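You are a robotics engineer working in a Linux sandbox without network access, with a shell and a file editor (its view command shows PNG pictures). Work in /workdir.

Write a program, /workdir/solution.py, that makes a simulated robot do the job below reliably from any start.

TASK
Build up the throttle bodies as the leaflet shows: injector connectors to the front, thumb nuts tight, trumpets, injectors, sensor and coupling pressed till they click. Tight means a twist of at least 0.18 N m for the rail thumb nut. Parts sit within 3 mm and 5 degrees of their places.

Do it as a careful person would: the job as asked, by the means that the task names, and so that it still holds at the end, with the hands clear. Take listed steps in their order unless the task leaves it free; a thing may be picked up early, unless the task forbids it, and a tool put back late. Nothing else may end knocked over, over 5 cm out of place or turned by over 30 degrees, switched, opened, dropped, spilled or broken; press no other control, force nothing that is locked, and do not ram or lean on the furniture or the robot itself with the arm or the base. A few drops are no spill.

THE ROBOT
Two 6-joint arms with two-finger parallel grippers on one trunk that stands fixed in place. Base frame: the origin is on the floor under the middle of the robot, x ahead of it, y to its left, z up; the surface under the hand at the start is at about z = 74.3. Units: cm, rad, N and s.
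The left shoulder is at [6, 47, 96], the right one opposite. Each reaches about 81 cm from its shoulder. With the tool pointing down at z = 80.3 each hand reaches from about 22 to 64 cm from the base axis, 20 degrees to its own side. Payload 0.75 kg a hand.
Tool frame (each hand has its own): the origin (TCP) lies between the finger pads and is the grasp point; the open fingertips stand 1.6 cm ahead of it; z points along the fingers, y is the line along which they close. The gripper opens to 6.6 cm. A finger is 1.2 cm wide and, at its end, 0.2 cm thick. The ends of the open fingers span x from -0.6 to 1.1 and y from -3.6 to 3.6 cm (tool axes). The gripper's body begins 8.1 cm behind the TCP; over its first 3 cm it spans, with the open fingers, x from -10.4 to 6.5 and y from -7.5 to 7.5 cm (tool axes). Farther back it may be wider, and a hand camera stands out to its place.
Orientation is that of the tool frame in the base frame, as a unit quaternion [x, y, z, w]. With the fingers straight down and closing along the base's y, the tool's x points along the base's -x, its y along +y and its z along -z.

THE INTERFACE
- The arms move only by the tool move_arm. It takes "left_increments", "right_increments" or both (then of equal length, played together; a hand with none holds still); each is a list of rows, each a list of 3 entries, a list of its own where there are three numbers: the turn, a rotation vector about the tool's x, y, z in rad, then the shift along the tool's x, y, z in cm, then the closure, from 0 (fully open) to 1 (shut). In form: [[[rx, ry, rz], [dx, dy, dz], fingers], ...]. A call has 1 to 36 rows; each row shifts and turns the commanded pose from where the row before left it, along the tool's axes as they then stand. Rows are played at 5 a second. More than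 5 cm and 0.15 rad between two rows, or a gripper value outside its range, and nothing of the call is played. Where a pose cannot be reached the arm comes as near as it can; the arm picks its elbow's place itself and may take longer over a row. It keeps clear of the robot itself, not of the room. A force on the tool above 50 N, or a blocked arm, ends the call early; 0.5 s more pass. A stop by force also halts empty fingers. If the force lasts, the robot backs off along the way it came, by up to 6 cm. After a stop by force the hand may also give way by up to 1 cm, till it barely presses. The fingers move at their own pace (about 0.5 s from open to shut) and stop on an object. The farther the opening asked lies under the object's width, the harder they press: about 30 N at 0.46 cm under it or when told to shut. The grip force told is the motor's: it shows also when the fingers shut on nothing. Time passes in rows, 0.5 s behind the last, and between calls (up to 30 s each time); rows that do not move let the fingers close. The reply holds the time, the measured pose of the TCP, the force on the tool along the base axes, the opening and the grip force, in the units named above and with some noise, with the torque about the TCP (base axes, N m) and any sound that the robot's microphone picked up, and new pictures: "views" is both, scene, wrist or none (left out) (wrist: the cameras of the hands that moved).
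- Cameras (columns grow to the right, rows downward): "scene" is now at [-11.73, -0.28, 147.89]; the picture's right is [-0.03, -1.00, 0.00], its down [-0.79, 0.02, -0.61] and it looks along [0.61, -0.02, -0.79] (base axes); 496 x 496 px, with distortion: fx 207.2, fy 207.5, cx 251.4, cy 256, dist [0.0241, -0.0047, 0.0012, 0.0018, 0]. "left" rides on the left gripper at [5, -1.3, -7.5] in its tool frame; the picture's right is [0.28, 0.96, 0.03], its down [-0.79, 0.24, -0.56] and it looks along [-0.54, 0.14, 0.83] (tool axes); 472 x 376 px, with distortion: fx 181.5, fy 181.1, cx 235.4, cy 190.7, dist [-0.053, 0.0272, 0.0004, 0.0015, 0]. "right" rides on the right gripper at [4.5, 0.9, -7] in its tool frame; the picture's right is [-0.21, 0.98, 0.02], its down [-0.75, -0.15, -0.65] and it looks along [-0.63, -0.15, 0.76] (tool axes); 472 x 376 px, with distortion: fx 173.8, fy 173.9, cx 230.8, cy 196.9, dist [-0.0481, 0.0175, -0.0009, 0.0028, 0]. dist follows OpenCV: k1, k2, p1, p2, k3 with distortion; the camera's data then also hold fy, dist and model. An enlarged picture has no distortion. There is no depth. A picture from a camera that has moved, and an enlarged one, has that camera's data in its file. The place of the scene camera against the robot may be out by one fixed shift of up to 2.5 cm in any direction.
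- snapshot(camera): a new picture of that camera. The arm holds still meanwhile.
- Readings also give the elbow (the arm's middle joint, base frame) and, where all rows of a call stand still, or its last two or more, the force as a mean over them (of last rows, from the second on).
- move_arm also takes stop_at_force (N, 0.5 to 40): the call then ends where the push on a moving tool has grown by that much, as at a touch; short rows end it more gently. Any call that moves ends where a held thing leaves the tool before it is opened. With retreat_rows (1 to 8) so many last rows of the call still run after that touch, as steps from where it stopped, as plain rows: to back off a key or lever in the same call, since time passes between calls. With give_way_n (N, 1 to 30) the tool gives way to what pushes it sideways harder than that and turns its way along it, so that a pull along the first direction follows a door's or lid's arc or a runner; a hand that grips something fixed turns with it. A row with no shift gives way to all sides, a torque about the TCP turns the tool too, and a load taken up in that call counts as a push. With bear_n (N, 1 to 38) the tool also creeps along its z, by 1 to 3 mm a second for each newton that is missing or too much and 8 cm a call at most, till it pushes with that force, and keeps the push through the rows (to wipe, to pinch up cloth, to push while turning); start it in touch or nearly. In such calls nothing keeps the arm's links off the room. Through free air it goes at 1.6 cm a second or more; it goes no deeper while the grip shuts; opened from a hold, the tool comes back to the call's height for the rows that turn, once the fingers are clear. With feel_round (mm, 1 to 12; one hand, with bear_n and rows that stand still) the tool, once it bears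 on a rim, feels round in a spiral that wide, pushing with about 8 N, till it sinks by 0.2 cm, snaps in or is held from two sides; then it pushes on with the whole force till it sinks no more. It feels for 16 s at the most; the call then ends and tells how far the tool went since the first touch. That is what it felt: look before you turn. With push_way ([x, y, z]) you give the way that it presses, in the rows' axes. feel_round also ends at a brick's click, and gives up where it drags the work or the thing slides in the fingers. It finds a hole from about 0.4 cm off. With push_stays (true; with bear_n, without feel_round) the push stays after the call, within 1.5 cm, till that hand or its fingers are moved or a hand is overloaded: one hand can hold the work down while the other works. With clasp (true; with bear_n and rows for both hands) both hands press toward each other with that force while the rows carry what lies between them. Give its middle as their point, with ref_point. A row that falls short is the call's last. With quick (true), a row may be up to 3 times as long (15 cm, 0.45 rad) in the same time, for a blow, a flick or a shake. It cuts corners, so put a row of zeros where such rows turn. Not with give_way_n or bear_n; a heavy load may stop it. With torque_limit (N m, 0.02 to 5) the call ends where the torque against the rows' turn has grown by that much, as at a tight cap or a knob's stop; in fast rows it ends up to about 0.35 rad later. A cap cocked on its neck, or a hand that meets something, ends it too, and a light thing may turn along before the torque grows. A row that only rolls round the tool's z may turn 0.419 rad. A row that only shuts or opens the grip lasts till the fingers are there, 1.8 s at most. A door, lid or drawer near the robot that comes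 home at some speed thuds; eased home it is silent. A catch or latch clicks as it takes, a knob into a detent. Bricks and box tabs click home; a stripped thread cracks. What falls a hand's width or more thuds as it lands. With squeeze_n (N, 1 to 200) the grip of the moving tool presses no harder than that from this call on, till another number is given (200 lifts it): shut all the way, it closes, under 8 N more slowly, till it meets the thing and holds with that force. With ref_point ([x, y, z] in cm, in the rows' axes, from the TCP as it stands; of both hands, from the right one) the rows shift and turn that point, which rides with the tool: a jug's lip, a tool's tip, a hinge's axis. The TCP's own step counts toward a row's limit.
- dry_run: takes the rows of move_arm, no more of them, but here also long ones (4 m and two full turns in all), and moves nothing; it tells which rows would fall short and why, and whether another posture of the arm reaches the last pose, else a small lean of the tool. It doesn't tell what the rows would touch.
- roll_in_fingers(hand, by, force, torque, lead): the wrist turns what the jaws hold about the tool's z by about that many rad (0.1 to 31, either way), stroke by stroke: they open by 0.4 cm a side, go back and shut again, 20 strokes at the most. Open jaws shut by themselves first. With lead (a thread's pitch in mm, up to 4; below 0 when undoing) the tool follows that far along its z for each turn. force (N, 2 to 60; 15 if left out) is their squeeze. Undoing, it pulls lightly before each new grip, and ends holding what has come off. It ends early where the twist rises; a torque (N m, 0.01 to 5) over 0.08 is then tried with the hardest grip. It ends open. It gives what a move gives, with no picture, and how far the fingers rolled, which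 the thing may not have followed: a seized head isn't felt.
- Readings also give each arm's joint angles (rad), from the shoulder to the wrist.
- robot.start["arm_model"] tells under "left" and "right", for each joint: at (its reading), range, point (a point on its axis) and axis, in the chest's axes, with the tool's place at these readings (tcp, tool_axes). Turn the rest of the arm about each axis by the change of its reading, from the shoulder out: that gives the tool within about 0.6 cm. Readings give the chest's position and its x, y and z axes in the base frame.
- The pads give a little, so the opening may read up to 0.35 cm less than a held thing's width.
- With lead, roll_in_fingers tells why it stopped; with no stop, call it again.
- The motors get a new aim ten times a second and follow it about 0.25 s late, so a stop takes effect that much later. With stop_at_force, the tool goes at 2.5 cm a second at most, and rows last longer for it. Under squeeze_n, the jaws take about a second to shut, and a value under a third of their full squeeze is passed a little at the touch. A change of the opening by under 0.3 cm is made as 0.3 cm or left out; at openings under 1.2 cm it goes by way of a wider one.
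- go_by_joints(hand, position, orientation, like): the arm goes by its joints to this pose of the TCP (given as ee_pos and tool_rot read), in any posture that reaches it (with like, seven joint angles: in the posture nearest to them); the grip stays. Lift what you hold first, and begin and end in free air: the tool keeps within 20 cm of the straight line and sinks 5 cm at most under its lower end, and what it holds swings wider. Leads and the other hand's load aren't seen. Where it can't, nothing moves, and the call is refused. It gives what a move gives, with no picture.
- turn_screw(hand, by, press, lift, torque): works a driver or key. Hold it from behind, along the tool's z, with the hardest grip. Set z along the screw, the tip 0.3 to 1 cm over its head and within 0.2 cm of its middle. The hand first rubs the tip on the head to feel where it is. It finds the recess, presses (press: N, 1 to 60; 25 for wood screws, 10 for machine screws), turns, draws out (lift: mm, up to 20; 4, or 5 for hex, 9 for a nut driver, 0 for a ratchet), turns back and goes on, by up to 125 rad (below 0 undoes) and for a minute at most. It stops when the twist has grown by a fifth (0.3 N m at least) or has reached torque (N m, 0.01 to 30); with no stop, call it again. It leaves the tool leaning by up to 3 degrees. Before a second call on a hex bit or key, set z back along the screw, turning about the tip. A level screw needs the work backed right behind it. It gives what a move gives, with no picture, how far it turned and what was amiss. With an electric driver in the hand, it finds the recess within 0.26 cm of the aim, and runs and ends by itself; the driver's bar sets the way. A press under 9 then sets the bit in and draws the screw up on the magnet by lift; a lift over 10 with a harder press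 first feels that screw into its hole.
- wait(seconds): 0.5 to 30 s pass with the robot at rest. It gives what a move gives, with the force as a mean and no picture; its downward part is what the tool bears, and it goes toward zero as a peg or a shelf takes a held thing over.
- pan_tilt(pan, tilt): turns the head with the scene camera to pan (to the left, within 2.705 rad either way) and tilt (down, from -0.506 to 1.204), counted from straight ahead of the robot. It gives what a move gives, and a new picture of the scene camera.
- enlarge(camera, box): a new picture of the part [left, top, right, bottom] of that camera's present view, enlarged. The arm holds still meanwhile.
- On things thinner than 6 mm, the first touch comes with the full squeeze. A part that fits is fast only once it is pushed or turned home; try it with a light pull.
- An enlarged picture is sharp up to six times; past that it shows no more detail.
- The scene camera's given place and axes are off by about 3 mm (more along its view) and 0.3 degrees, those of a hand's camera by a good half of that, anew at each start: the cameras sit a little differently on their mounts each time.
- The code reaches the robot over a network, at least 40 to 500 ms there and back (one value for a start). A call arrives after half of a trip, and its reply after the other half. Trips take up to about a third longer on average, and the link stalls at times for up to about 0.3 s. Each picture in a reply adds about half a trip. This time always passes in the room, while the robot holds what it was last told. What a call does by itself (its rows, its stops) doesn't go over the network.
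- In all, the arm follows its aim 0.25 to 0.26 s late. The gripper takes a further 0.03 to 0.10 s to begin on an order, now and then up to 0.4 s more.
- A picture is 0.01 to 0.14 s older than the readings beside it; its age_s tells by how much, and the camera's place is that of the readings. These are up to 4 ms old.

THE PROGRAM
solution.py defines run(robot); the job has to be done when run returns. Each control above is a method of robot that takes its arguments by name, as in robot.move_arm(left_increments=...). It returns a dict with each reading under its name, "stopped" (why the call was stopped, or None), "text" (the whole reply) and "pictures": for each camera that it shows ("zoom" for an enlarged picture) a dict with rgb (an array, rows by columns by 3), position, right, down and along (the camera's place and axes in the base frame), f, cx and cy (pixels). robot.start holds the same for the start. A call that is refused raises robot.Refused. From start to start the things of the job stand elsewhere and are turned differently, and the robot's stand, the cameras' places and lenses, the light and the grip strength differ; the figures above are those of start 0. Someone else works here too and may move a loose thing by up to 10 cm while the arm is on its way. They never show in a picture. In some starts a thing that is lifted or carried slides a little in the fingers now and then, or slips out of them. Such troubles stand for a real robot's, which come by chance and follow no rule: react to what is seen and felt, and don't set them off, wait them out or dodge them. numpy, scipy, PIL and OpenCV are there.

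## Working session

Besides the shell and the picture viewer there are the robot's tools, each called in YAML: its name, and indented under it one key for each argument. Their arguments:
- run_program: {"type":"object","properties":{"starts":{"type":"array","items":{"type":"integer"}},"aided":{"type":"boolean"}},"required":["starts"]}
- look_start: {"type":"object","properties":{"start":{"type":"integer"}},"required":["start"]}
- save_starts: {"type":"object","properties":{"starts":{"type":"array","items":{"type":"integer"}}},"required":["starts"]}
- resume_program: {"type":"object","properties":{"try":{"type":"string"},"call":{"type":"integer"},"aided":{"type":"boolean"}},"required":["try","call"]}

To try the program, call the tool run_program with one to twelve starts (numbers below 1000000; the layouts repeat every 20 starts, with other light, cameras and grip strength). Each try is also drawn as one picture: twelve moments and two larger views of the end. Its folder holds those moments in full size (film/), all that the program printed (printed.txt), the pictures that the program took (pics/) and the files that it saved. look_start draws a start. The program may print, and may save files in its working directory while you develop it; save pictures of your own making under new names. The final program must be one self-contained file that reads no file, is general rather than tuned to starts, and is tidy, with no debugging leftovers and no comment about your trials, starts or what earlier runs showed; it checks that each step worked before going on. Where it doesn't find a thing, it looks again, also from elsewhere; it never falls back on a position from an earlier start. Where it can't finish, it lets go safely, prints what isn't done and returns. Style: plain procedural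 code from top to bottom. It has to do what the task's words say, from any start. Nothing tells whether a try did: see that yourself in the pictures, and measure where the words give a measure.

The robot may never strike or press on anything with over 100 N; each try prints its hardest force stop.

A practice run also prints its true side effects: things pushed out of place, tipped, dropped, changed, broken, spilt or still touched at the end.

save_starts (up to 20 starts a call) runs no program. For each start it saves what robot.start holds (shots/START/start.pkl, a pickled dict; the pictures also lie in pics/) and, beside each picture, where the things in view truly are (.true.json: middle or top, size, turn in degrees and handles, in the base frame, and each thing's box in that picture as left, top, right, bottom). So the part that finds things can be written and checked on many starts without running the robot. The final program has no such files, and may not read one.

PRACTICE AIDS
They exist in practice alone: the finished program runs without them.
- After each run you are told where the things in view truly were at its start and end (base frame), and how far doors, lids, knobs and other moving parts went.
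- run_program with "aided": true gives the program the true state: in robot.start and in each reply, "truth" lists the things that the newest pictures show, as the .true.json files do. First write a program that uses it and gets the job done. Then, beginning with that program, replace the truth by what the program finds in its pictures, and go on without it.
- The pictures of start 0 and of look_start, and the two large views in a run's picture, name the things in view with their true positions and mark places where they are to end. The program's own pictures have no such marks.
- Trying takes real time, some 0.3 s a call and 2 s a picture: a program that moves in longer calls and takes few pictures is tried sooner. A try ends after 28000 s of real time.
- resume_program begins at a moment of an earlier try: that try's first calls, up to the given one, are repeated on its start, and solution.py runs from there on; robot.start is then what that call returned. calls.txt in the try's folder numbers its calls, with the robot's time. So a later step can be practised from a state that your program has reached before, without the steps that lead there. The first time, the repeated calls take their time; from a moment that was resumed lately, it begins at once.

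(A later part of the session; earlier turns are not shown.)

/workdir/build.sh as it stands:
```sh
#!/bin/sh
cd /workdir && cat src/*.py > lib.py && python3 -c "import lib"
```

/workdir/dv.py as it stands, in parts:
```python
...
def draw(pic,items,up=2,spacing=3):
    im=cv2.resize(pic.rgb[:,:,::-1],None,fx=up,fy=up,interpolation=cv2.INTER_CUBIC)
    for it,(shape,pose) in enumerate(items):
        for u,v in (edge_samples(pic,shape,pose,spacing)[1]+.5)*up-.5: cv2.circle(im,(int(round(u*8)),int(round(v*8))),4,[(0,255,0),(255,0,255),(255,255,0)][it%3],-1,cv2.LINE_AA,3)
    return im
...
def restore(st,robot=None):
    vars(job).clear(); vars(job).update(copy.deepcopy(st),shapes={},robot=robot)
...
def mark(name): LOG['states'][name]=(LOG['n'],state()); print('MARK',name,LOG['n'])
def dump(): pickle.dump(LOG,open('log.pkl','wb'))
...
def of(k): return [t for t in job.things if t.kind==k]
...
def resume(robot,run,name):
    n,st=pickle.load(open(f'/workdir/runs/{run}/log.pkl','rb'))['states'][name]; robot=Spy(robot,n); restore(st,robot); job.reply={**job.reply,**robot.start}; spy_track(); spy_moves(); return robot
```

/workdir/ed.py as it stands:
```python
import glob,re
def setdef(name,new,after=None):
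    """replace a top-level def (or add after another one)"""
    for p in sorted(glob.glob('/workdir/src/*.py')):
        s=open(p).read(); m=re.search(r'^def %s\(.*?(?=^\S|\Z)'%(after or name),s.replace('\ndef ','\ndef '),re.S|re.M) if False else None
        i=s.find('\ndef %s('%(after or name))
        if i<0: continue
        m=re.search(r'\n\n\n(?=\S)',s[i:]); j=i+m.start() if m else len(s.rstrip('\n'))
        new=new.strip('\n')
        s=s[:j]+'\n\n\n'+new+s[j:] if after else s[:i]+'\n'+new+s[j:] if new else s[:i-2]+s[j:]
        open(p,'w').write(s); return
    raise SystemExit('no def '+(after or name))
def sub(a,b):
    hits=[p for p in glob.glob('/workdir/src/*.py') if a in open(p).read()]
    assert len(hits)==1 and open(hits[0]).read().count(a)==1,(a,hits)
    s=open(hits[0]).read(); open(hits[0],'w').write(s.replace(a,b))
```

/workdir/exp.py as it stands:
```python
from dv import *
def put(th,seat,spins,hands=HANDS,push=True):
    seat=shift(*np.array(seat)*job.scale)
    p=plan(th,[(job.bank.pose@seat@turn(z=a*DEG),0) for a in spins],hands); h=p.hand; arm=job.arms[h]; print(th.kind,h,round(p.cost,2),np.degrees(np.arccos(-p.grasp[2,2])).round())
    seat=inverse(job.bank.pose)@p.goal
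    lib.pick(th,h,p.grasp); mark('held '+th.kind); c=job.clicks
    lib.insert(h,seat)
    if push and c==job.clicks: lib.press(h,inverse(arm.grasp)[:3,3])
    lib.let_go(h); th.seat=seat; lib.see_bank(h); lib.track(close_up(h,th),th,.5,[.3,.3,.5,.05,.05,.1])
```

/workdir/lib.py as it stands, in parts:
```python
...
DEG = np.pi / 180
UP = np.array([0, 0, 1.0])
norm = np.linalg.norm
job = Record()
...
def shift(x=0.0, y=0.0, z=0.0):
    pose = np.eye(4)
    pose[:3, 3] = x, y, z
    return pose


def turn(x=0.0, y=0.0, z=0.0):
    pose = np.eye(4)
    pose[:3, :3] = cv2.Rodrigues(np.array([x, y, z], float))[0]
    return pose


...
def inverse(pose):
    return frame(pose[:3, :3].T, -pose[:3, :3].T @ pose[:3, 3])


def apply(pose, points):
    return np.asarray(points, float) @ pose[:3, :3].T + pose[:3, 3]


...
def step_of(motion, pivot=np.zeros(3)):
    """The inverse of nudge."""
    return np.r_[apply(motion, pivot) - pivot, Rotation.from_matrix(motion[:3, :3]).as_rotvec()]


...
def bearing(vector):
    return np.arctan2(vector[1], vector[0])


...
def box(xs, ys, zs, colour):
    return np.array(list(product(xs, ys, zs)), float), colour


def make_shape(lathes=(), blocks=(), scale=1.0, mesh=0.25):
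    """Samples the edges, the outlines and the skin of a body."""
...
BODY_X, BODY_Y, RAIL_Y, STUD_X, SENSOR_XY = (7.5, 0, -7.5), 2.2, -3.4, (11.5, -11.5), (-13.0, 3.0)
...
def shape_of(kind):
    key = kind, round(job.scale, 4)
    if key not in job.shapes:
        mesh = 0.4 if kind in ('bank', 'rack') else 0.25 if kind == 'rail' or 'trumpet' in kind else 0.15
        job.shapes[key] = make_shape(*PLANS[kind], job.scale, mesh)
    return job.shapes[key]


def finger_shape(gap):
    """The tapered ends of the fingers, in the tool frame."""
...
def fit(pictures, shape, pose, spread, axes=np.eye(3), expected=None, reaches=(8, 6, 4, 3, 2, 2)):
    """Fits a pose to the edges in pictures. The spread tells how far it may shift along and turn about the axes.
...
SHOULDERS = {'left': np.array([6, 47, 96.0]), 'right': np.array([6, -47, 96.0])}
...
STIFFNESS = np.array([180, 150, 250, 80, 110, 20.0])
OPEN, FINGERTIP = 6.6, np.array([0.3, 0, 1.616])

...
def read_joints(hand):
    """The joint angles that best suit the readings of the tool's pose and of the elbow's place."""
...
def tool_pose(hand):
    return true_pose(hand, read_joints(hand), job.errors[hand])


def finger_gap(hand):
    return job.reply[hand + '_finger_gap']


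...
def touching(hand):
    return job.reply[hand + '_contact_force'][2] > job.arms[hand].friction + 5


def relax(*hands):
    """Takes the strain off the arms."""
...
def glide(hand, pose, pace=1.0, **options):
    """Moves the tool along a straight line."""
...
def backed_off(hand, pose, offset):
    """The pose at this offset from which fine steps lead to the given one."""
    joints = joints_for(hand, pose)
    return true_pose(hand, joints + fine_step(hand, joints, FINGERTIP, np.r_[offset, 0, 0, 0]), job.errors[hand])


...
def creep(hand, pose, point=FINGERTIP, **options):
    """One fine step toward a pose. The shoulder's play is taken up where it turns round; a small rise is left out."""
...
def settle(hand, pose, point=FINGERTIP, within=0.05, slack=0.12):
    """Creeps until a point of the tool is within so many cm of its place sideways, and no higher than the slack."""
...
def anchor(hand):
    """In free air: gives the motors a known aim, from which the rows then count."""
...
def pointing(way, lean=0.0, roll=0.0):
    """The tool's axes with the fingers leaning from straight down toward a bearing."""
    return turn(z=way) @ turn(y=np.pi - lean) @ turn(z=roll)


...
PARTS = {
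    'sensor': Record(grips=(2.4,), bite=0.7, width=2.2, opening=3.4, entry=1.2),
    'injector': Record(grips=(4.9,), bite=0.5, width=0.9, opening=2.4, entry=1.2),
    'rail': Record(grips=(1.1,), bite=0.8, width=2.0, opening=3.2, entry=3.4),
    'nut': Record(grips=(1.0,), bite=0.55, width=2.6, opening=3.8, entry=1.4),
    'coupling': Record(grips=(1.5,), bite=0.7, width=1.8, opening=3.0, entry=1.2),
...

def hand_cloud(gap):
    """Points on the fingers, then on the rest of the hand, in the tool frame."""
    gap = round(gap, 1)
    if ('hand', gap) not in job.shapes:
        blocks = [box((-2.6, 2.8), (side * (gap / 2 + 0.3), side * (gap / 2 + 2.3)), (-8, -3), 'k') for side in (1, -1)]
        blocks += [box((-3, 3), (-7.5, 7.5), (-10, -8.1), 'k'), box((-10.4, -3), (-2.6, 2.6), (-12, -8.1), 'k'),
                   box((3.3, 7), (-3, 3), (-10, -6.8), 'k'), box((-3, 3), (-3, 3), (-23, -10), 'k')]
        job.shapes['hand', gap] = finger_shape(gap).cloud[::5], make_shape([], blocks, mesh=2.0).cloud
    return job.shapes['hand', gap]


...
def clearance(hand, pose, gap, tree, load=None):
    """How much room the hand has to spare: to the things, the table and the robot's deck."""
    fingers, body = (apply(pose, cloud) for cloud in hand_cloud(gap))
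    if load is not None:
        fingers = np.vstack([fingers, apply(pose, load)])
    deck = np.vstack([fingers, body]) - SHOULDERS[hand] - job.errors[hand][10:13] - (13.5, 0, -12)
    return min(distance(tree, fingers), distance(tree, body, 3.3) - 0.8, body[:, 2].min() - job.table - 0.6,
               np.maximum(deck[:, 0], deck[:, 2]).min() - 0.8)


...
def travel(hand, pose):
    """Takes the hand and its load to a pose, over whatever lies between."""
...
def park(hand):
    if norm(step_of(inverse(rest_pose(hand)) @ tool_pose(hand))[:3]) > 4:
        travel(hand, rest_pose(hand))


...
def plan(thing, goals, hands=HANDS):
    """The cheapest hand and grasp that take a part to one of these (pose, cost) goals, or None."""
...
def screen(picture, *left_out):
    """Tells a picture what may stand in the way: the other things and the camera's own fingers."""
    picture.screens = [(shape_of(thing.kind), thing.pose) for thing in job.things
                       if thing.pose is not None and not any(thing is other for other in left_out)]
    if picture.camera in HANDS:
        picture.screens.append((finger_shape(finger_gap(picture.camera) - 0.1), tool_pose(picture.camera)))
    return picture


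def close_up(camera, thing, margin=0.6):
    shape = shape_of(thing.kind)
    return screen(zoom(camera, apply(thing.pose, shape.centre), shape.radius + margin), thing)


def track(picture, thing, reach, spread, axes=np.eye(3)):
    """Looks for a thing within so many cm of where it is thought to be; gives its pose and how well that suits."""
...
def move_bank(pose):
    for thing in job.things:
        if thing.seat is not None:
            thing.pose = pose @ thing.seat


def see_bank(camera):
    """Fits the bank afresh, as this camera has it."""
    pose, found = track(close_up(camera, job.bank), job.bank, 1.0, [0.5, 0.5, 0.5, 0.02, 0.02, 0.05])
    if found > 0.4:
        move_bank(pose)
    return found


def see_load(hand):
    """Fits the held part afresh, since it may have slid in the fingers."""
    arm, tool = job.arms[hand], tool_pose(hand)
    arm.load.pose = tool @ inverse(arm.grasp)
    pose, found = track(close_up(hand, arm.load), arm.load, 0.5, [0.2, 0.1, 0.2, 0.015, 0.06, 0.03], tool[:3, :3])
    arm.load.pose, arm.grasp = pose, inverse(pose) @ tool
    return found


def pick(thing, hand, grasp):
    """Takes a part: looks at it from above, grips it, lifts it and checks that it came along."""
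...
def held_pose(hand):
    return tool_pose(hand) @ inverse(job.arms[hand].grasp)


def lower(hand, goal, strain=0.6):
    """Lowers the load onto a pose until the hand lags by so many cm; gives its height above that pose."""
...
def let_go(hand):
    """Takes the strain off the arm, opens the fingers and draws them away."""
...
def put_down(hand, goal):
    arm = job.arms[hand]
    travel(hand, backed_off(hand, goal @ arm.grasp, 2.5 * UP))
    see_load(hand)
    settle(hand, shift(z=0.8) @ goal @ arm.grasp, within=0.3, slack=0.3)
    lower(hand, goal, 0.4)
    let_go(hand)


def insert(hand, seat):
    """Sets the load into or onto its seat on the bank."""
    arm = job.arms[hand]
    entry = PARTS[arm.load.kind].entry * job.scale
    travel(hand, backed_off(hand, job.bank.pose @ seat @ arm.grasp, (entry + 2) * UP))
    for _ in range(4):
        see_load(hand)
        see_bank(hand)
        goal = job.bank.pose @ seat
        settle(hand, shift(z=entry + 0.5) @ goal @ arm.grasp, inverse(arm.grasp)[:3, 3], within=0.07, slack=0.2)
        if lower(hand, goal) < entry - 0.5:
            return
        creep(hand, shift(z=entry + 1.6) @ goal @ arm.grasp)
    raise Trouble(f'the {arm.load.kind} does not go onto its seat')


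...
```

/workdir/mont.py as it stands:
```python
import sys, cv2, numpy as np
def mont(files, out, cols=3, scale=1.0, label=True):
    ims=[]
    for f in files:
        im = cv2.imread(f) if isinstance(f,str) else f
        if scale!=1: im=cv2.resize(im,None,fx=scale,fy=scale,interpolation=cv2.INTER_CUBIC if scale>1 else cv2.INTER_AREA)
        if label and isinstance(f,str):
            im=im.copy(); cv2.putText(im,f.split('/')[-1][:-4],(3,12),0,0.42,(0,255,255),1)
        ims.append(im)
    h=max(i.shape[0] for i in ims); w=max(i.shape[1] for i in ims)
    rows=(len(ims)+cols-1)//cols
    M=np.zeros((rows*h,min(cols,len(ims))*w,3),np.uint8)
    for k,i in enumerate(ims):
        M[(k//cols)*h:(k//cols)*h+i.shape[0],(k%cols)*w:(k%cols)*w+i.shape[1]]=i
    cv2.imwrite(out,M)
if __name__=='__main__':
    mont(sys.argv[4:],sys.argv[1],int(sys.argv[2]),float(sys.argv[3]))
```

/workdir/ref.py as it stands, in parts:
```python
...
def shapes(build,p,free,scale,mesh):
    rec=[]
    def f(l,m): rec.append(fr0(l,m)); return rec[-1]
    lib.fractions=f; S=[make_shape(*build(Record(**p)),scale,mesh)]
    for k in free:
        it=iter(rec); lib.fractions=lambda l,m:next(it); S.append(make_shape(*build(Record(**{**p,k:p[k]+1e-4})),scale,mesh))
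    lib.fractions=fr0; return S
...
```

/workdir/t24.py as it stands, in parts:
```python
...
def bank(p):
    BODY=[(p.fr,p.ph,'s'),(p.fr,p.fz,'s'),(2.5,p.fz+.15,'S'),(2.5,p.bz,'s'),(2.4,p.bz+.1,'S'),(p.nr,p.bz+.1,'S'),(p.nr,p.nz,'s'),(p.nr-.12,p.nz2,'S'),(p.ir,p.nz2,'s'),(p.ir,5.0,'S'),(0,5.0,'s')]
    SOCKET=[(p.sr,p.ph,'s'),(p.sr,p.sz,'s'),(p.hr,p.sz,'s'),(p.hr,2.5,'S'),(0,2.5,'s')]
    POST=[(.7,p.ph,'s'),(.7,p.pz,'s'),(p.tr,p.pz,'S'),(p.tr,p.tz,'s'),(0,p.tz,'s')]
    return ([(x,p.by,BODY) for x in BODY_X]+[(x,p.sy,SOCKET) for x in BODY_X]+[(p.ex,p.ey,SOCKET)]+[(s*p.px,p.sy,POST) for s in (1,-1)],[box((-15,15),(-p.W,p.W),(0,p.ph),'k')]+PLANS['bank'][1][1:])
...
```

```bash
cd /workdir && python3 - <<'E'
from ed import *
setdef('hand_cloud','''
def hand_shape(gap):
    """The hand behind its fingers' ends, roughly."""
    key = 'hand', round(gap, 1)
    if key not in job.shapes:
        blocks = [box((-2.6, 2.8), (side * (gap / 2 + 0.3), side * (gap / 2 + 2.3)), (-8, -3), 'k') for side in (1, -1)]
        blocks += [box((-3, 3), (-7.5, 7.5), (-10, -8.1), 'k'), box((-10.4, -3), (-2.6, 2.6), (-12, -8.1), 'k'),
                   box((3.3, 7), (-3, 3), (-10, -6.8), 'k'), box((-3, 3), (-3, 3), (-23, -10), 'k')]
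        job.shapes[key] = make_shape([], blocks, mesh=2.0)
    return job.shapes[key]
''')
sub("fingers, body = (apply(pose, cloud) for cloud in hand_cloud(gap))","fingers, body = apply(pose, finger_shape(round(gap, 1)).cloud[::5]), apply(pose, hand_shape(gap).cloud)")
sub("""tool_pose(picture.camera)))
    return picture""","""tool_pose(picture.camera)))
    else:
        picture.screens += [(shape(finger_gap(hand)), tool_pose(hand))
                            for hand in HANDS for shape in (finger_shape, hand_shape)]
    return picture""")
setdef('see_rail','''
def see_rail(hand):
    """The hand's camera looks along the held rail, so the head's tells where it is lengthwise against the bank."""
    arm, tool = job.arms[hand], tool_pose(hand)
    arm.load.pose = held_pose(hand)
    across = close_up('scene', job.bank)
    seen, found = track(across, job.bank, 1.0, [0.5, 0.5, 0.1, 0.002, 0.002, 0.05])
    across.pose = job.bank.pose @ inverse(seen) @ across.pose
    pose, found, _ = fit([screen(across, arm.load), close_up(hand, arm.load)], shape_of('rail'), arm.load.pose,
                         [1, 0.1, 0.2, 0.015, 0.06, 0.03], tool[:3, :3], reaches=(14, 12, 10, 8, 6, 4, 3, 2, 2))
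    arm.load.pose, arm.grasp = pose, inverse(pose) @ tool
    return found
''',after='see_load')
sub("""        see_bank(hand)
        goal = job.bank.pose @ seat""","""        see_bank(hand)
        if arm.load.kind == 'rail':
            see_rail(hand)
        goal = job.bank.pose @ seat""")
E
./build.sh
rm -f tmp/a.png; cat > t30.py <<'E'
from dv import *
L=pickle.load(open('runs/021_start18/log.pkl','rb')); restore(L['states']['x'][1]); X=L['x']
lib.zoom=lambda cam,*a,**k: X[0] if cam=='scene' else X[3]
th=job.arms['left'].load; B=inverse(job.bank.pose)
for i in range(3):
    print(step_of(B@held_pose('left')@turn(z=np.pi))*[1,1,1,57,57,57]); print(see_rail('left'))
cv2.imwrite('tmp/a.png',np.hstack([draw(X[0],[(shape_of('rail'),th.pose),(shape_of('bank'),job.bank.pose)],2,5)[100:852],draw(X[3],[(shape_of('rail'),th.pose)],2,5)[::-1,::-1][:,200:800]]))
E
python3 t30.py
```

```text
[-0.32 -3.51 11.1  -1.3   2.4   0.11]
0.6366782006920415
[-0.68 -3.51 11.36 -1.28  0.81 -0.01]
0.6470588235294118
[-0.69 -3.52 11.35 -1.3   0.81 -0.02]
0.643598615916955
```

View /workdir/tmp/a.png

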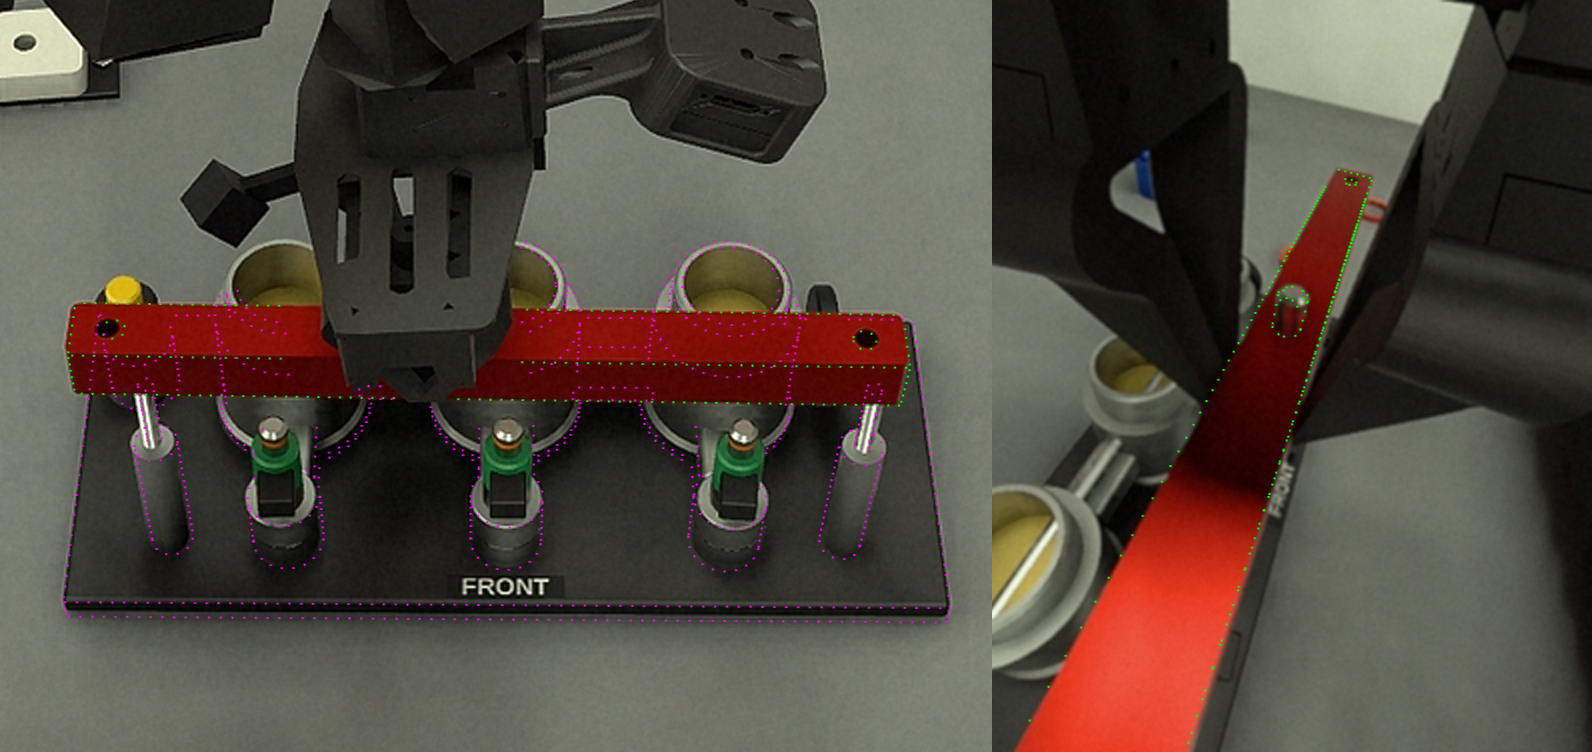

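```bash
cd /workdir && python3 - <<'E'
from ed import *
sub("""        see_load(hand)
        see_bank(hand)
        if arm.load.kind == 'rail':
            see_rail(hand)
""","""        arm.load.pose = held_pose(hand)
        see_bank(hand)
        see_rail(hand) if arm.load.kind == 'rail' else see_load(hand)
""")
E
./build.sh; cat > solution.py <<'E'
import sys; sys.path.insert(0,'/workdir')
from exp import *
def run(robot):
    robot=resume(robot,'020_start18','end'); h='left'; arm=job.arms[h]
    try:
        th=arm.load; seat=shift(0,RAIL_Y,7)@turn(z=np.pi)
        lib.insert(h,seat); lib.let_go(h); th.seat=seat; mark('rail')
        th=of('nut')[0]; seat=shift(-11.5,RAIL_Y,9)
        p=plan(th,[(job.bank.pose@seat@turn(z=a*DEG),0) for a in range(0,360,15)],['left'])
        lib.pick(th,h,p.grasp); mark('held nut'); seat=inverse(job.bank.pose)@p.goal
        travel(h, backed_off(h, job.bank.pose @ seat @ arm.grasp, 3.4 * UP)); lib.see_load(h); lib.see_bank(h); goal=job.bank.pose@seat
        settle(h, shift(z=1.9) @ goal @ arm.grasp, inverse(arm.grasp)[:3, 3], within=0.07, slack=0.2); print(lib.lower(h,goal), inverse(arm.grasp)[:3,3]); lib.relax(h); mark('on stud')
        for i in range(3):
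            job.reply=robot.roll_in_fingers(hand=h,by=12,lead=1.0,torque=0.25); print(job.reply['text'][:60],job.reply['t'],(inverse(job.bank.pose)@tool_pose(h))[:3,3],job.reply['left_joint angles'],finger_gap(h))
            th.pose=held_pose(h); lib.track(close_up(h,th),th,.5,[.3,.3,.5,.05,.05,.1])
    except Trouble as e: print(e)
    finally: mark('end'); dump()
E
```

```text
(no output)
```

resume_program:
  try: "020_start18"
  call: 318

```text
start 18: the program ran to its end; ended at 807 s after 59 calls; force stops 0; side effects: the hand isn't clear of tb nut0; picture: runs/023_start18/film.png
truly, at the start (base frame, cm): trumpet seal ring middle [36.2, -4.8, 73.6]; trumpet seal ring middle [31.4, -38.0, 73.6]; trumpet seal ring middle [68.7, -22.9, 73.6]; fuel rail middle [32.9, 37.2, 74.8], turned -180.0 degrees; short intake trumpet middle [59.7, -36.3, 75.2], turned 104.0 degrees; green injector middle [54.9, 27.4, 76.5], turned -84.0 degrees; long intake trumpet middle [56.3, -51.1, 76.3], turned 95.0 degrees; green injector middle [55.4, 22.6, 76.5], turned -84.0 degrees; short intake trumpet middle [54.6, -28.5, 75.2], turned -63.0 degrees; green injector middle [55.9, 17.8, 76.5], turned -84.0 degrees; air pressure sensor middle [55.0, 32.2, 75.9], turned -84.0 degrees; fuel coupling middle [40.7, 29.9, 74.1], turned 44.0 degrees; rail thumb nut middle [34.6, 15.2, 74.0], turned 48.0 degrees; rail thumb nut middle [44.6, 13.6, 74.0], turned 116.0 degrees; throttle body bank middle [52.6, -5.7, 78.4], turned -61.0 degrees
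truly, at the end (base frame, cm): trumpet seal ring middle [36.2, -23.0, 73.6]; trumpet seal ring middle [31.4, -38.0, 73.6]; trumpet seal ring middle [68.7, -22.9, 73.6]; fuel rail middle [34.0, -1.1, 81.6], turned 90.0 degrees; short intake trumpet middle [59.7, -36.3, 75.2], turned 104.0 degrees; green injector middle [33.5, -8.6, 78.3], turned -94.0 degrees; long intake trumpet middle [56.3, -51.1, 76.3], turned 95.0 degrees; green injector middle [33.5, -1.1, 78.3], turned -90.0 degrees; short intake trumpet middle [54.6, -28.5, 75.2], turned -63.0 degrees; green injector middle [33.5, 6.5, 78.3], turned -88.0 degrees; air pressure sensor middle [40.4, 12.1, 77.7], turned 106.0 degrees; fuel coupling middle [40.7, 29.9, 74.1], turned 44.0 degrees; rail thumb nut middle [34.0, 10.5, 83.1], turned -118.0 degrees; rail thumb nut middle [49.6, 39.4, 74.0], turned 151.0 degrees; throttle body bank middle [37.4, -1.1, 78.4], turned -90.0 degrees
   see 320 left bank [-0.04 -0.01 -0.04 -0.15 -0.02 -0.06] 0.75
   see 321 scene bank [ 0.04 -0.31  0.3   0.04  0.    0.64] 0.56
   see 333 left bank [ 0.04  0.01  0.07 -0.3  -0.03 -0.15] 0.72
   see 334 scene bank [ 0.03 -0.33  0.14  0.03  0.01  0.59] 0.56
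MARK rail 347
   see 349 left nut [-0.12 -0.01  0.05 -0.11  0.25  0.05] 0.66
   see 355 left nut [ 0.02  0.02 -0.03  0.38  0.01 -0.01] 0.58
MARK held nut 355
   see 357 left nut [-0.03 -0.01 -0.02  0.27 -0.04  0.  ] 0.59
   see 358 left bank [-0.01 -0.12 -0.21 -0.39  0.08 -0.01] 0.75
0.9521522691698436 [ 0.28 -0.01  2.12]
MARK on stud 371
   # 372 roll_in_fingers {'fingers rolled': 2.653, 'strokes': 5} the arm has no room for the strokes
t: 672.5
left_ee_pos: [33.53, 9.55, 84.83]
left_tool_rot: [0 672.5 [-11.7   -3.51  11.72] [0.96, 0.478, 0.0, 1.621, -0.065, 0.969, -2.99] 2.51
   see 373 left nut [-0.04  0.07  0.31  0.69  0.94 -0.01] 0.51
   # 374 roll_in_fingers {'fingers rolled': 9.093, 'strokes': 6} 
t: 737.5
left_ee_pos: [33.52, 9.48, 84.61]
left_tool_rot: [0 737.5 [-11.62  -3.52  11.52] [0.956, 0.485, 0.0, 1.616, -0.054, 0.969, -2.615] 5.91
   see 375 left nut [-0.19  0.11  0.37  0.98  0.98 -0.03] 0.58
   # 376 roll_in_fingers {'fingers rolled': 9.425, 'strokes': 6} 
t: 806.6
left_ee_pos: [33.6, 9.41, 84.52]
left_tool_rot: [0. 806.6 [-11.56  -3.44  11.42] [0.958, 0.487, 0.0, 1.62, -0.058, 0.962, -2.73] 5.91
   see 377 left nut [-0.3   0.15  0.3   1.1   1.63 -0.06] 0.58
MARK end 377
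```

```bash
cd /workdir && cat > tr.sh <<'E'
#!/bin/sh
awk "$2" /workdir/runs/$1*/trace.txt | cut -c1-150 | sed 's/insert>//; s/>creep//; s/ t[0-9]* / /; s/ g[0-9.]* / /'
E
chmod +x tr.sh; ./tr.sh 023 '($1>321&&$1<347)||$1>358'; rm -f tmp/a.png; cd runs/023_start18;  python3 ../../mont.py ../../tmp/a.png 3 1 v0358.jpg v0373.jpg v0377.jpg
```

```text
323 settle l rail p[-0.19 -3.31 10.83] tilt[-3.2 -1.4] yaw-179.9 F[0 1 3] gap1.92 
324 settle l rail p[-0.18 -3.37 10.67] tilt[-3.  -1.7] yaw179.8 F[-4  9  0] gap1.92 
325 settle l rail p[-0.15 -3.33 10.66] tilt[-3.  -1.8] yaw-180.0 F[-1  5  3] gap1.92 
326 settle l rail p[ 0.07 -3.32 10.7 ] tilt[-3.1 -2.5] yaw-179.9 F[ 6 -5 -2] gap1.92 
327 settle l rail p[ 0.19 -3.69 10.68] tilt[-3.2 -2. ] yaw-179.6 F[ 4 -6 -2] gap1.92 
328 settle l rail p[ 0.11 -3.72 10.7 ] tilt[-3.2 -1.3] yaw-179.8 F[ 1 -3 -4] gap1.92 
329 settle l rail p[-0.05 -3.46 10.68] tilt[-3.1 -1.8] yaw-179.8 F[ 3 -7 -2] gap1.92 
330 lower l rail p[-0.02 -3.41 10.64] tilt[-3.2 -2. ] yaw-179.9 F[-1  2  6] gap1.92 
331 lower l rail p[ 0.05 -3.36 10.64] tilt[-3.2 -2.3] yaw-180.0 F[-3  4  7] gap1.92 
332 creep l rail p[-0.21 -3.52 11.17] tilt[-3.1 -1.5] yaw179.6 F[ 0 -2 -6] gap1.92 
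336 settle l rail p[ 0.09 -3.54 10.84] tilt[-1.3 -1.1] yaw-179.8 F[ 2 -3  3] gap1.92 
337 settle l rail p[ 0.02 -3.43 10.82] tilt[-1.6 -0.8] yaw-179.9 F[ 0 -1  3] gap1.92 
338 lower l rail p[ 0.04 -3.38 10.57] tilt[-1.7 -0.8] yaw179.6 F[-4  4  1] gap1.92 
339 lower l rail p[ 0.01 -3.42 10.47] tilt[-1.5 -0.7] yaw179.6 F[-1  3  1] gap1.92 
340 lower l rail p[ 0.02 -3.29 10.1 ] tilt[-1.2 -0.7] yaw-179.6 F[ 0 -2  1] gap1.92 
341 lower l rail p[ 0.03 -3.28  9.74] tilt[-1.1 -0.9] yaw-179.6 F[-1 -2  3] gap1.92 
342 lower l rail p[ 0.04 -3.27  9.51] tilt[-1.  -0.8] yaw-179.6 F[-3  2  0] gap1.92 
343 lower l rail p[ 0.03 -3.28  9.24] tilt[-0.7 -0.9] yaw-179.6 F[ 0 -1  2] gap1.92 
344 lower l rail p[ 0.04 -3.29  9.03] tilt[-1.1 -0.1] yaw-179.7 F[0 1 1] gap1.92 
345 let_go>relax l rail p[ 0.05 -3.27  8.99] tilt[-1.1 -0.2] yaw-179.6 F[ 3 -6 -2] gap1.92 
346 let_go>set_fingers l - p[-1.71 -3.37  8.69] tilt[ 8.1 -1.7] yaw-178.9 F[ 4 -7  0] gap3.24 
359 settle l nut p[-11.46  -3.59  10.87] tilt[-0.5 -0.8] yaw104.8 F[ 0 -2  3] gap2.43 
360 settle l nut p[-11.49  -3.57  10.85] tilt[-1.  -0.1] yaw104.8 F[-3  3  5] gap2.43 
361 settle l nut p[-11.64  -3.35  10.61] tilt[-0.5 -0.5] yaw105.0 F[-4  1  2] gap2.43 
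362 settle l nut p[-11.53  -3.3   10.65] tilt[-0.7 -0.6] yaw105.0 F[ 4 -6 -2] gap2.43 
363 settle l nut p[-11.53  -3.34  10.75] tilt[-1.  -0.4] yaw104.9 F[ 5 -6 -4] gap2.43 
364 settle l nut p[-11.56  -3.32  10.76] tilt[-0.5 -0.9] yaw104.9 F[ 5 -8 -4] gap2.43 
365 settle l nut p[-11.4   -3.46  10.9 ] tilt[-1.1 -0.4] yaw105.2 F[ 4 -6 -3] gap2.43 
366 settle l nut p[-11.42  -3.44  10.97] tilt[-1.  -0.4] yaw105.2 F[ 4 -6 -3] gap2.43 
367 lower l nut p[-11.62  -3.43  10.76] tilt[-0.3 -0.6] yaw104.8 F[-4  4  3] gap2.43 
368 lower l nut p[-11.64  -3.44  10.16] tilt[ 0.1 -0.5] yaw104.6 F[-4  7  1] gap2.43 
369 lower l nut p[-11.53  -3.4    9.97] tilt[-0.6  0.2] yaw105.0 F[-4  7  3] gap2.43 
370 lower l nut p[-11.54  -3.38   9.95] tilt[-0.  -0.2] yaw105.2 F[-6  8  9] gap2.43 
371 relax l nut p[-11.54  -3.39   9.97] tilt[ 0.  -0.2] yaw105.4 F[-2  4  2] gap2.43 
```

View /workdir/tmp/a.png

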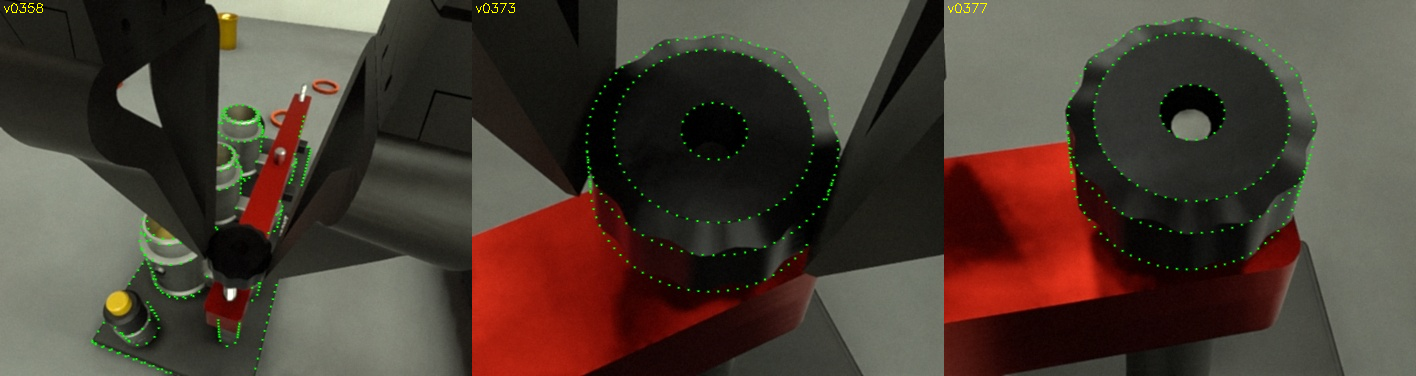

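```bash
cd /workdir && python3 - <<'E'
from ed import *
setdef('lower','''
def lower(hand, goal):
    """Lowers the load toward a pose until it bears on something; gives its height above that pose."""
    arm, heights = job.arms[hand], [np.inf, np.inf, (held_pose(hand) - goal)[2, 3]]
    while heights[-3] - heights[-1] > 0.12 and heights[-1] > -0.6 and not touching(hand):
        creep(hand, shift(z=heights[-1] - 0.35) @ goal @ arm.grasp, inverse(arm.grasp)[:3, 3])
        heights.append((held_pose(hand) - goal)[2, 3])
    return heights[-1]
''')
sub("lower(hand, goal, 0.4)","lower(hand, goal)")
setdef('tighten','''
def tighten(nut):
    """Runs a nut down its stud with the nearer hand until it is tight."""
    hand = min(HANDS, key=lambda hand: norm(nut.pose[:3, 3] - SHOULDERS[hand]))
    axes = pointing(bearing(nut.pose[:3, 3] - SHOULDERS[hand]), 0, -1.4) @ shift(z=-FINGERTIP[2] - 0.5)
    for _ in range(10):
        job.arms[hand].closure = 1 - 4.2 / OPEN
        travel(hand, backed_off(hand, shift(*nut.pose[:3, 3]) @ axes, 2.5 * UP))
        see_bank(hand)
        nut.pose, found = track(close_up(hand, nut), nut, 0.7, [0.06, 0.06, 0.5, 0.01, 0.01, 0.01])
        nut.seat[2, 3] = (nut.pose - job.bank.pose)[2, 3]
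        settle(hand, shift(*nut.pose[:3, 3] + 0.8 * UP) @ axes, np.zeros(3), within=0.15, slack=0.3)
        settle(hand, shift(*nut.pose[:3, 3]) @ axes, np.zeros(3), within=0.1)
        job.reply = job.robot.roll_in_fingers(hand=hand, by=12, lead=PITCH, torque=0.26)
        print(job.reply['text'].split('head pan')[1])
        job.arms[hand].aim, job.arms[hand].closure = read_joints(hand), 0.2
        glide(hand, shift(z=3.5) @ tool_pose(hand))
        anchor(hand)
        if job.reply['stopped']:
            return
''',after='insert')
sub("OPEN, FINGERTIP =","PITCH = 1.25\nOPEN, FINGERTIP =")
sub("""        print(job.reply['text'].split('head pan')[1])
""","""        stopped = job.reply['stopped']
""")
sub("""        if job.reply['stopped']:
            return
""","""        if stopped:
            return
""")
E
./build.sh; cat > solution.py <<'E'
import sys; sys.path.insert(0,'/workdir')
from exp import *
def run(robot):
    robot=resume(robot,'023_start18','end'); h='left'; arm=job.arms[h]
    try:
        th=arm.load; th.seat=shift(-11.5,RAIL_Y,9.2); arm.load=None; of('rail')[0].seat=shift(0,RAIL_Y,6.8); move_bank(job.bank.pose)
        arm.aim=read_joints(h); arm.closure=.2; lib.glide(h,shift(z=3.5)@tool_pose(h)); anchor(h)
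        lib.tighten(th); mark('tight1')
        th=of('nut')[1]; PARTS['nut'].entry=.7; put(th,(11.5,RAIL_Y,9.8),range(0,360,15),['left'],False); th.seat[2,3]=9.6; lib.park(h); mark('nut2')
        lib.tighten(th); lib.park('right')
    except Trouble as e: print(e)
    finally: mark('end'); dump()
E
```

```text
(no output)
```

resume_program:
  try: "023_start18"
  call: 377

```text
start 18: the program ran to its end; ended at 1397 s after 113 calls; force stops 0; side effects: none; picture: runs/024_start18/film.png
truly, at the start (base frame, cm): trumpet seal ring middle [36.2, -4.8, 73.6]; trumpet seal ring middle [31.4, -38.0, 73.6]; trumpet seal ring middle [68.7, -22.9, 73.6]; fuel rail middle [32.9, 37.2, 74.8], turned -180.0 degrees; short intake trumpet middle [59.7, -36.3, 75.2], turned 104.0 degrees; green injector middle [54.9, 27.4, 76.5], turned -84.0 degrees; long intake trumpet middle [56.3, -51.1, 76.3], turned 95.0 degrees; green injector middle [55.4, 22.6, 76.5], turned -84.0 degrees; short intake trumpet middle [54.6, -28.5, 75.2], turned -63.0 degrees; green injector middle [55.9, 17.8, 76.5], turned -84.0 degrees; air pressure sensor middle [55.0, 32.2, 75.9], turned -84.0 degrees; fuel coupling middle [40.7, 29.9, 74.1], turned 44.0 degrees; rail thumb nut middle [34.6, 15.2, 74.0], turned 48.0 degrees; rail thumb nut middle [44.6, 13.6, 74.0], turned 116.0 degrees; throttle body bank middle [52.6, -5.7, 78.4], turned -61.0 degrees
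truly, at the end (base frame, cm): trumpet seal ring middle [36.2, -23.0, 73.6]; trumpet seal ring middle [31.4, -38.0, 73.6]; trumpet seal ring middle [68.7, -22.9, 73.6]; fuel rail middle [34.3, -1.3, 81.6], turned 91.0 degrees; short intake trumpet middle [59.7, -36.3, 75.2], turned 104.0 degrees; green injector middle [33.7, -8.8, 78.3], turned -94.0 degrees; long intake trumpet middle [56.3, -51.1, 76.3], turned 95.0 degrees; green injector middle [33.7, -1.3, 78.3], turned -89.0 degrees; short intake trumpet middle [54.6, -28.5, 75.2], turned -63.0 degrees; green injector middle [33.6, 6.3, 78.3], turned -87.0 degrees; air pressure sensor middle [40.5, 12.0, 77.7], turned 107.0 degrees; fuel coupling middle [40.7, 29.9, 74.1], turned 44.0 degrees; rail thumb nut middle [34.1, 10.3, 82.9], turned 44.0 degrees; rail thumb nut middle [34.3, -12.8, 83.0], turned -147.0 degrees
   see 382 left bank [-0.12  0.05  0.14 -0.04 -0.16  0.26] 0.7
   see 383 left nut [ 0.1   0.04  0.25  0.3  -0.22  0.  ] 0.52
   # 390 roll_in_fingers {'fingers rolled': 9.25, 'strokes': 7} 
   see 395 left bank [-0.01  0.03 -0.    0.17  0.02 -0.03] 0.71
   see 396 left nut [ 0.08  0.02 -0.04  0.05  0.08 -0.  ] 0.56
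   # 400 roll_in_fingers {'fingers rolled': 6.929, 'strokes': 7} the arm has no room for the strokes
MARK tight1 402
nut left 1.93 24.0
   see 405 left nut [ 0.01  0.02 -0.03  0.04  0.36  0.01] 0.62
   see 413 left nut [ 0.15 -0.03  0.02  0.32 -0.07 -0.22] 0.63
MARK held nut 413
   see 415 left bank [-0.04  0.06  0.12  0.97 -0.51  0.9 ] 0.75
   see 416 left nut [ 0.03 -0.01 -0.02 -0.02  0.06  0.05] 0.65
   see 422 left bank [-0.01  0.   -0.01  0.13 -0.17  0.29] 0.69
   see 423 left nut [-0.03  0.01  0.    0.33  0.13 -0.04] 0.64
   see 439 left bank [-0.01  0.02  0.07  0.04  0.51 -0.57] 0.68
   see 440 left nut [ 0.17  0.05 -0.08 -1.09  1.35  0.07] 0.61
MARK nut2 442
   see 444 right bank [-0.03  0.3  -0.01  0.47  0.39 -0.26] 0.7
   see 445 right nut [-0.03  0.24  0.15 -0.19  0.06  0.  ] 0.57
   # 449 roll_in_fingers {'fingers rolled': 7.173, 'strokes': 4} 
   see 454 right bank [ 0.11  0.   -0.13 -0.38 -0.06 -0.02] 0.69
   see 455 right nut [-0.02  0.14  0.21 -0.16 -0.04  0.  ] 0.54
   # 461 roll_in_fingers {'fingers rolled': 9.582, 'strokes': 5} 
   see 466 right bank [ 0.23 -0.09 -0.05 -0.11 -0.1   0.95] 0.64
   see 467 right nut [-0.02  0.11  0.05 -0.09 -0.2  -0.  ] 0.61
   # 472 roll_in_fingers {'fingers rolled': 7.679, 'strokes': 8} 
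   see 477 right bank [-0.02  0.03  0.04 -0.04  0.07 -0.16] 0.68
   see 478 right nut [-0.    0.09 -0.   -0.37  0.06  0.  ] 0.57
   # 486 roll_in_fingers {'fingers rolled': 5.027, 'strokes': 6} the arm has no room for the strokes
MARK end 490
```

```bash
cd /workdir && ./tr.sh 024 '($1>383&&$1<403)||($1>445&&$1<490)' | grep -v travel; rm -f tmp/a.png; cd runs/024_start18; grep roll calls.txt; python3 ../../mont.py ../../tmp/a.png 3 1 v0383.jpg v0396.jpg v0440.jpg v0445.jpg v0467.jpg v0478.jpg; python3 -c "
import sys; sys.path.insert(0,'/workdir')
from dv import *
L=pickle.load(open('log.pkl','rb'))
for p in L['pics']:
    if p.kind=='bank': B=p.pose
    else: print(p.n,(inverse(B)@p.pose)[:3,3])
"
```

```text
384 tighten>settle l - p[-11.37  -3.59  10.69] tilt[-0.4  0.4] yaw-62.6 F[ 1 -1  4] gap4.21 
385 tighten>settle l - p[-11.55  -3.68   9.67] tilt[-0.8 -0.2] yaw-62.4 F[-1  2  1] gap4.21 
386 tighten>settle l - p[-11.64  -3.6    9.69] tilt[-0.8 -0.4] yaw-62.6 F[ 1 -1 -3] gap4.21 
387 tighten>settle l - p[-11.64  -3.55   9.7 ] tilt[-0.9 -0.3] yaw-62.0 F[ 0  0 -4] gap4.21 
388 tighten>settle l - p[-11.49  -3.46   9.69] tilt[-0.5  0.4] yaw-62.3 F[ 2 -3 -2] gap4.21 
389 tighten>settle l - p[-11.3   -3.59   9.91] tilt[-0.1  0.4] yaw-62.6 F[ 1 -3 -4] gap4.21 
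391 tighten>glide l - p[-11.23  -2.96  13.01] tilt[2.2 2.3] yaw71.1 F[ 0  1 -5] gap5.27 
397 tighten>settle l - p[-11.47  -3.74  10.5 ] tilt[-0.7 -0.1] yaw-62.5 F[ 0 -1  3] gap4.16 
398 tighten>settle l - p[-11.47  -3.65  10.46] tilt[-0.6  0.1] yaw-62.2 F[0 0 3] gap4.16 
399 tighten>settle l - p[-11.38  -3.58   9.88] tilt[-0.5 -0.1] yaw-62.3 F[ 0 -1  4] gap4.16 
401 tighten>glide l - p[-11.41  -3.16  13.79] tilt[ 0.1 -0.1] yaw67.6 F[ 1  1 -6] gap5.27 
446 tighten>settle r - p[11.57 -3.39 10.94] tilt[0.5 0.9] yaw44.5 F[2 2 3] gap4.16 
447 tighten>settle r - p[11.49 -3.31 10.86] tilt[0.6 1.1] yaw44.5 F[1 1 2] gap4.16 
448 tighten>settle r - p[11.49 -3.28 10.13] tilt[0.6 0.7] yaw44.4 F[-2 -2  2] gap4.16 
450 tighten>glide r - p[11.29 -2.61 12.83] tilt[0.5 0.4] yaw155.7 F[-1 -1 -4] gap5.29 
456 tighten>settle r - p[11.62 -3.4  11.19] tilt[0.3 0.9] yaw44.6 F[2 2 3] gap4.19 
457 tighten>settle r - p[11.7  -3.42 10.73] tilt[0.5 0.4] yaw44.6 F[-1 -2  2] gap4.19 
458 tighten>settle r - p[11.66 -3.14 10.79] tilt[0.2 1. ] yaw44.6 F[ 4  4 -2] gap4.19 
459 tighten>settle r - p[11.54 -3.06 10.51] tilt[0.1 1. ] yaw44.8 F[-3 -4  0] gap4.19 
460 tighten>settle r - p[11.64 -3.18 10.19] tilt[0.4 0.7] yaw44.5 F[-3 -5  0] gap4.19 
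462 tighten>glide r - p[11.42 -2.9  12.81] tilt[0.5 0.6] yaw-177.0 F[-1 -1 -5] gap5.29 
468 tighten>settle r - p[11.68 -3.35 10.65] tilt[0.5 1.1] yaw44.0 F[0 0 3] gap4.19 
469 tighten>settle r - p[11.64 -3.08 10.25] tilt[-0.1  0.8] yaw43.4 F[0 0 2] gap4.19 
470 tighten>settle r - p[11.66 -3.09 10.12] tilt[-0.1  0.8] yaw43.4 F[ 0 -1  2] gap4.19 
471 tighten>settle r - p[11.68 -3.14 10.06] tilt[0.1 0.8] yaw43.7 F[0 0 2] gap4.19 
473 tighten>glide r - p[11.15 -3.51 14.48] tilt[-0.6  0.4] yaw171.1 F[-1 -2 -5] gap5.32 
479 tighten>settle r - p[11.72 -3.32 10.69] tilt[0.9 0.5] yaw44.0 F[-1  0  2] gap4.21 
480 tighten>settle r - p[11.82 -3.19  9.95] tilt[ 0.7 -0.2] yaw43.7 F[-2 -1  1] gap4.21 
481 tighten>settle r - p[11.87 -3.21  9.85] tilt[ 1.  -0.1] yaw43.7 F[-3 -4  1] gap4.21 
482 tighten>settle r - p[11.73 -3.07  9.85] tilt[0.7 0.4] yaw43.5 F[-2 -3  2] gap4.21 
483 tighten>settle r - p[11.53 -3.23  9.84] tilt[0.4 0.3] yaw43.5 F[1 1 2] gap4.21 
484 tighten>settle r - p[11.56 -3.18  9.86] tilt[0.5 0.5] yaw43.7 F[0 0 2] gap4.21 
485 tighten>settle r - p[11.61 -3.2   9.85] tilt[0.6 0.4] yaw43.8 F[1 1 2] gap4.21 
487 tighten>glide r - p[11.26 -3.48 13.97] tilt[1.2 0.3] yaw-164.0 F[-1 -2 -5] gap5.32 
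372 672.5 s roll_in_fingers
374 737.5 s roll_in_fingers
376 806.6 s roll_in_fingers
390 895.7 s roll_in_fingers
400 964.7 s roll_in_fingers
449 1117.8 s roll_in_fingers
461 1228.1 s roll_in_fingers
472 1313.7 s roll_in_fingers
486 1384.5 s roll_in_fingers
383 [-11.55  -3.3    9.45]
396 [-11.53  -3.32   9.31]
405 [-40.88  11.96   0.48]
413 [-41.15  11.68   2.2 ]
416 [11.37 -3.41 12.41]
423 [11.33 -3.59 10.74]
440 [11.52 -3.27  9.76]
445 [11.31 -3.45  9.75]
455 [11.41 -3.44  9.72]
467 [11.44 -3.43  9.61]
478 [11.47 -3.42  9.46]
```

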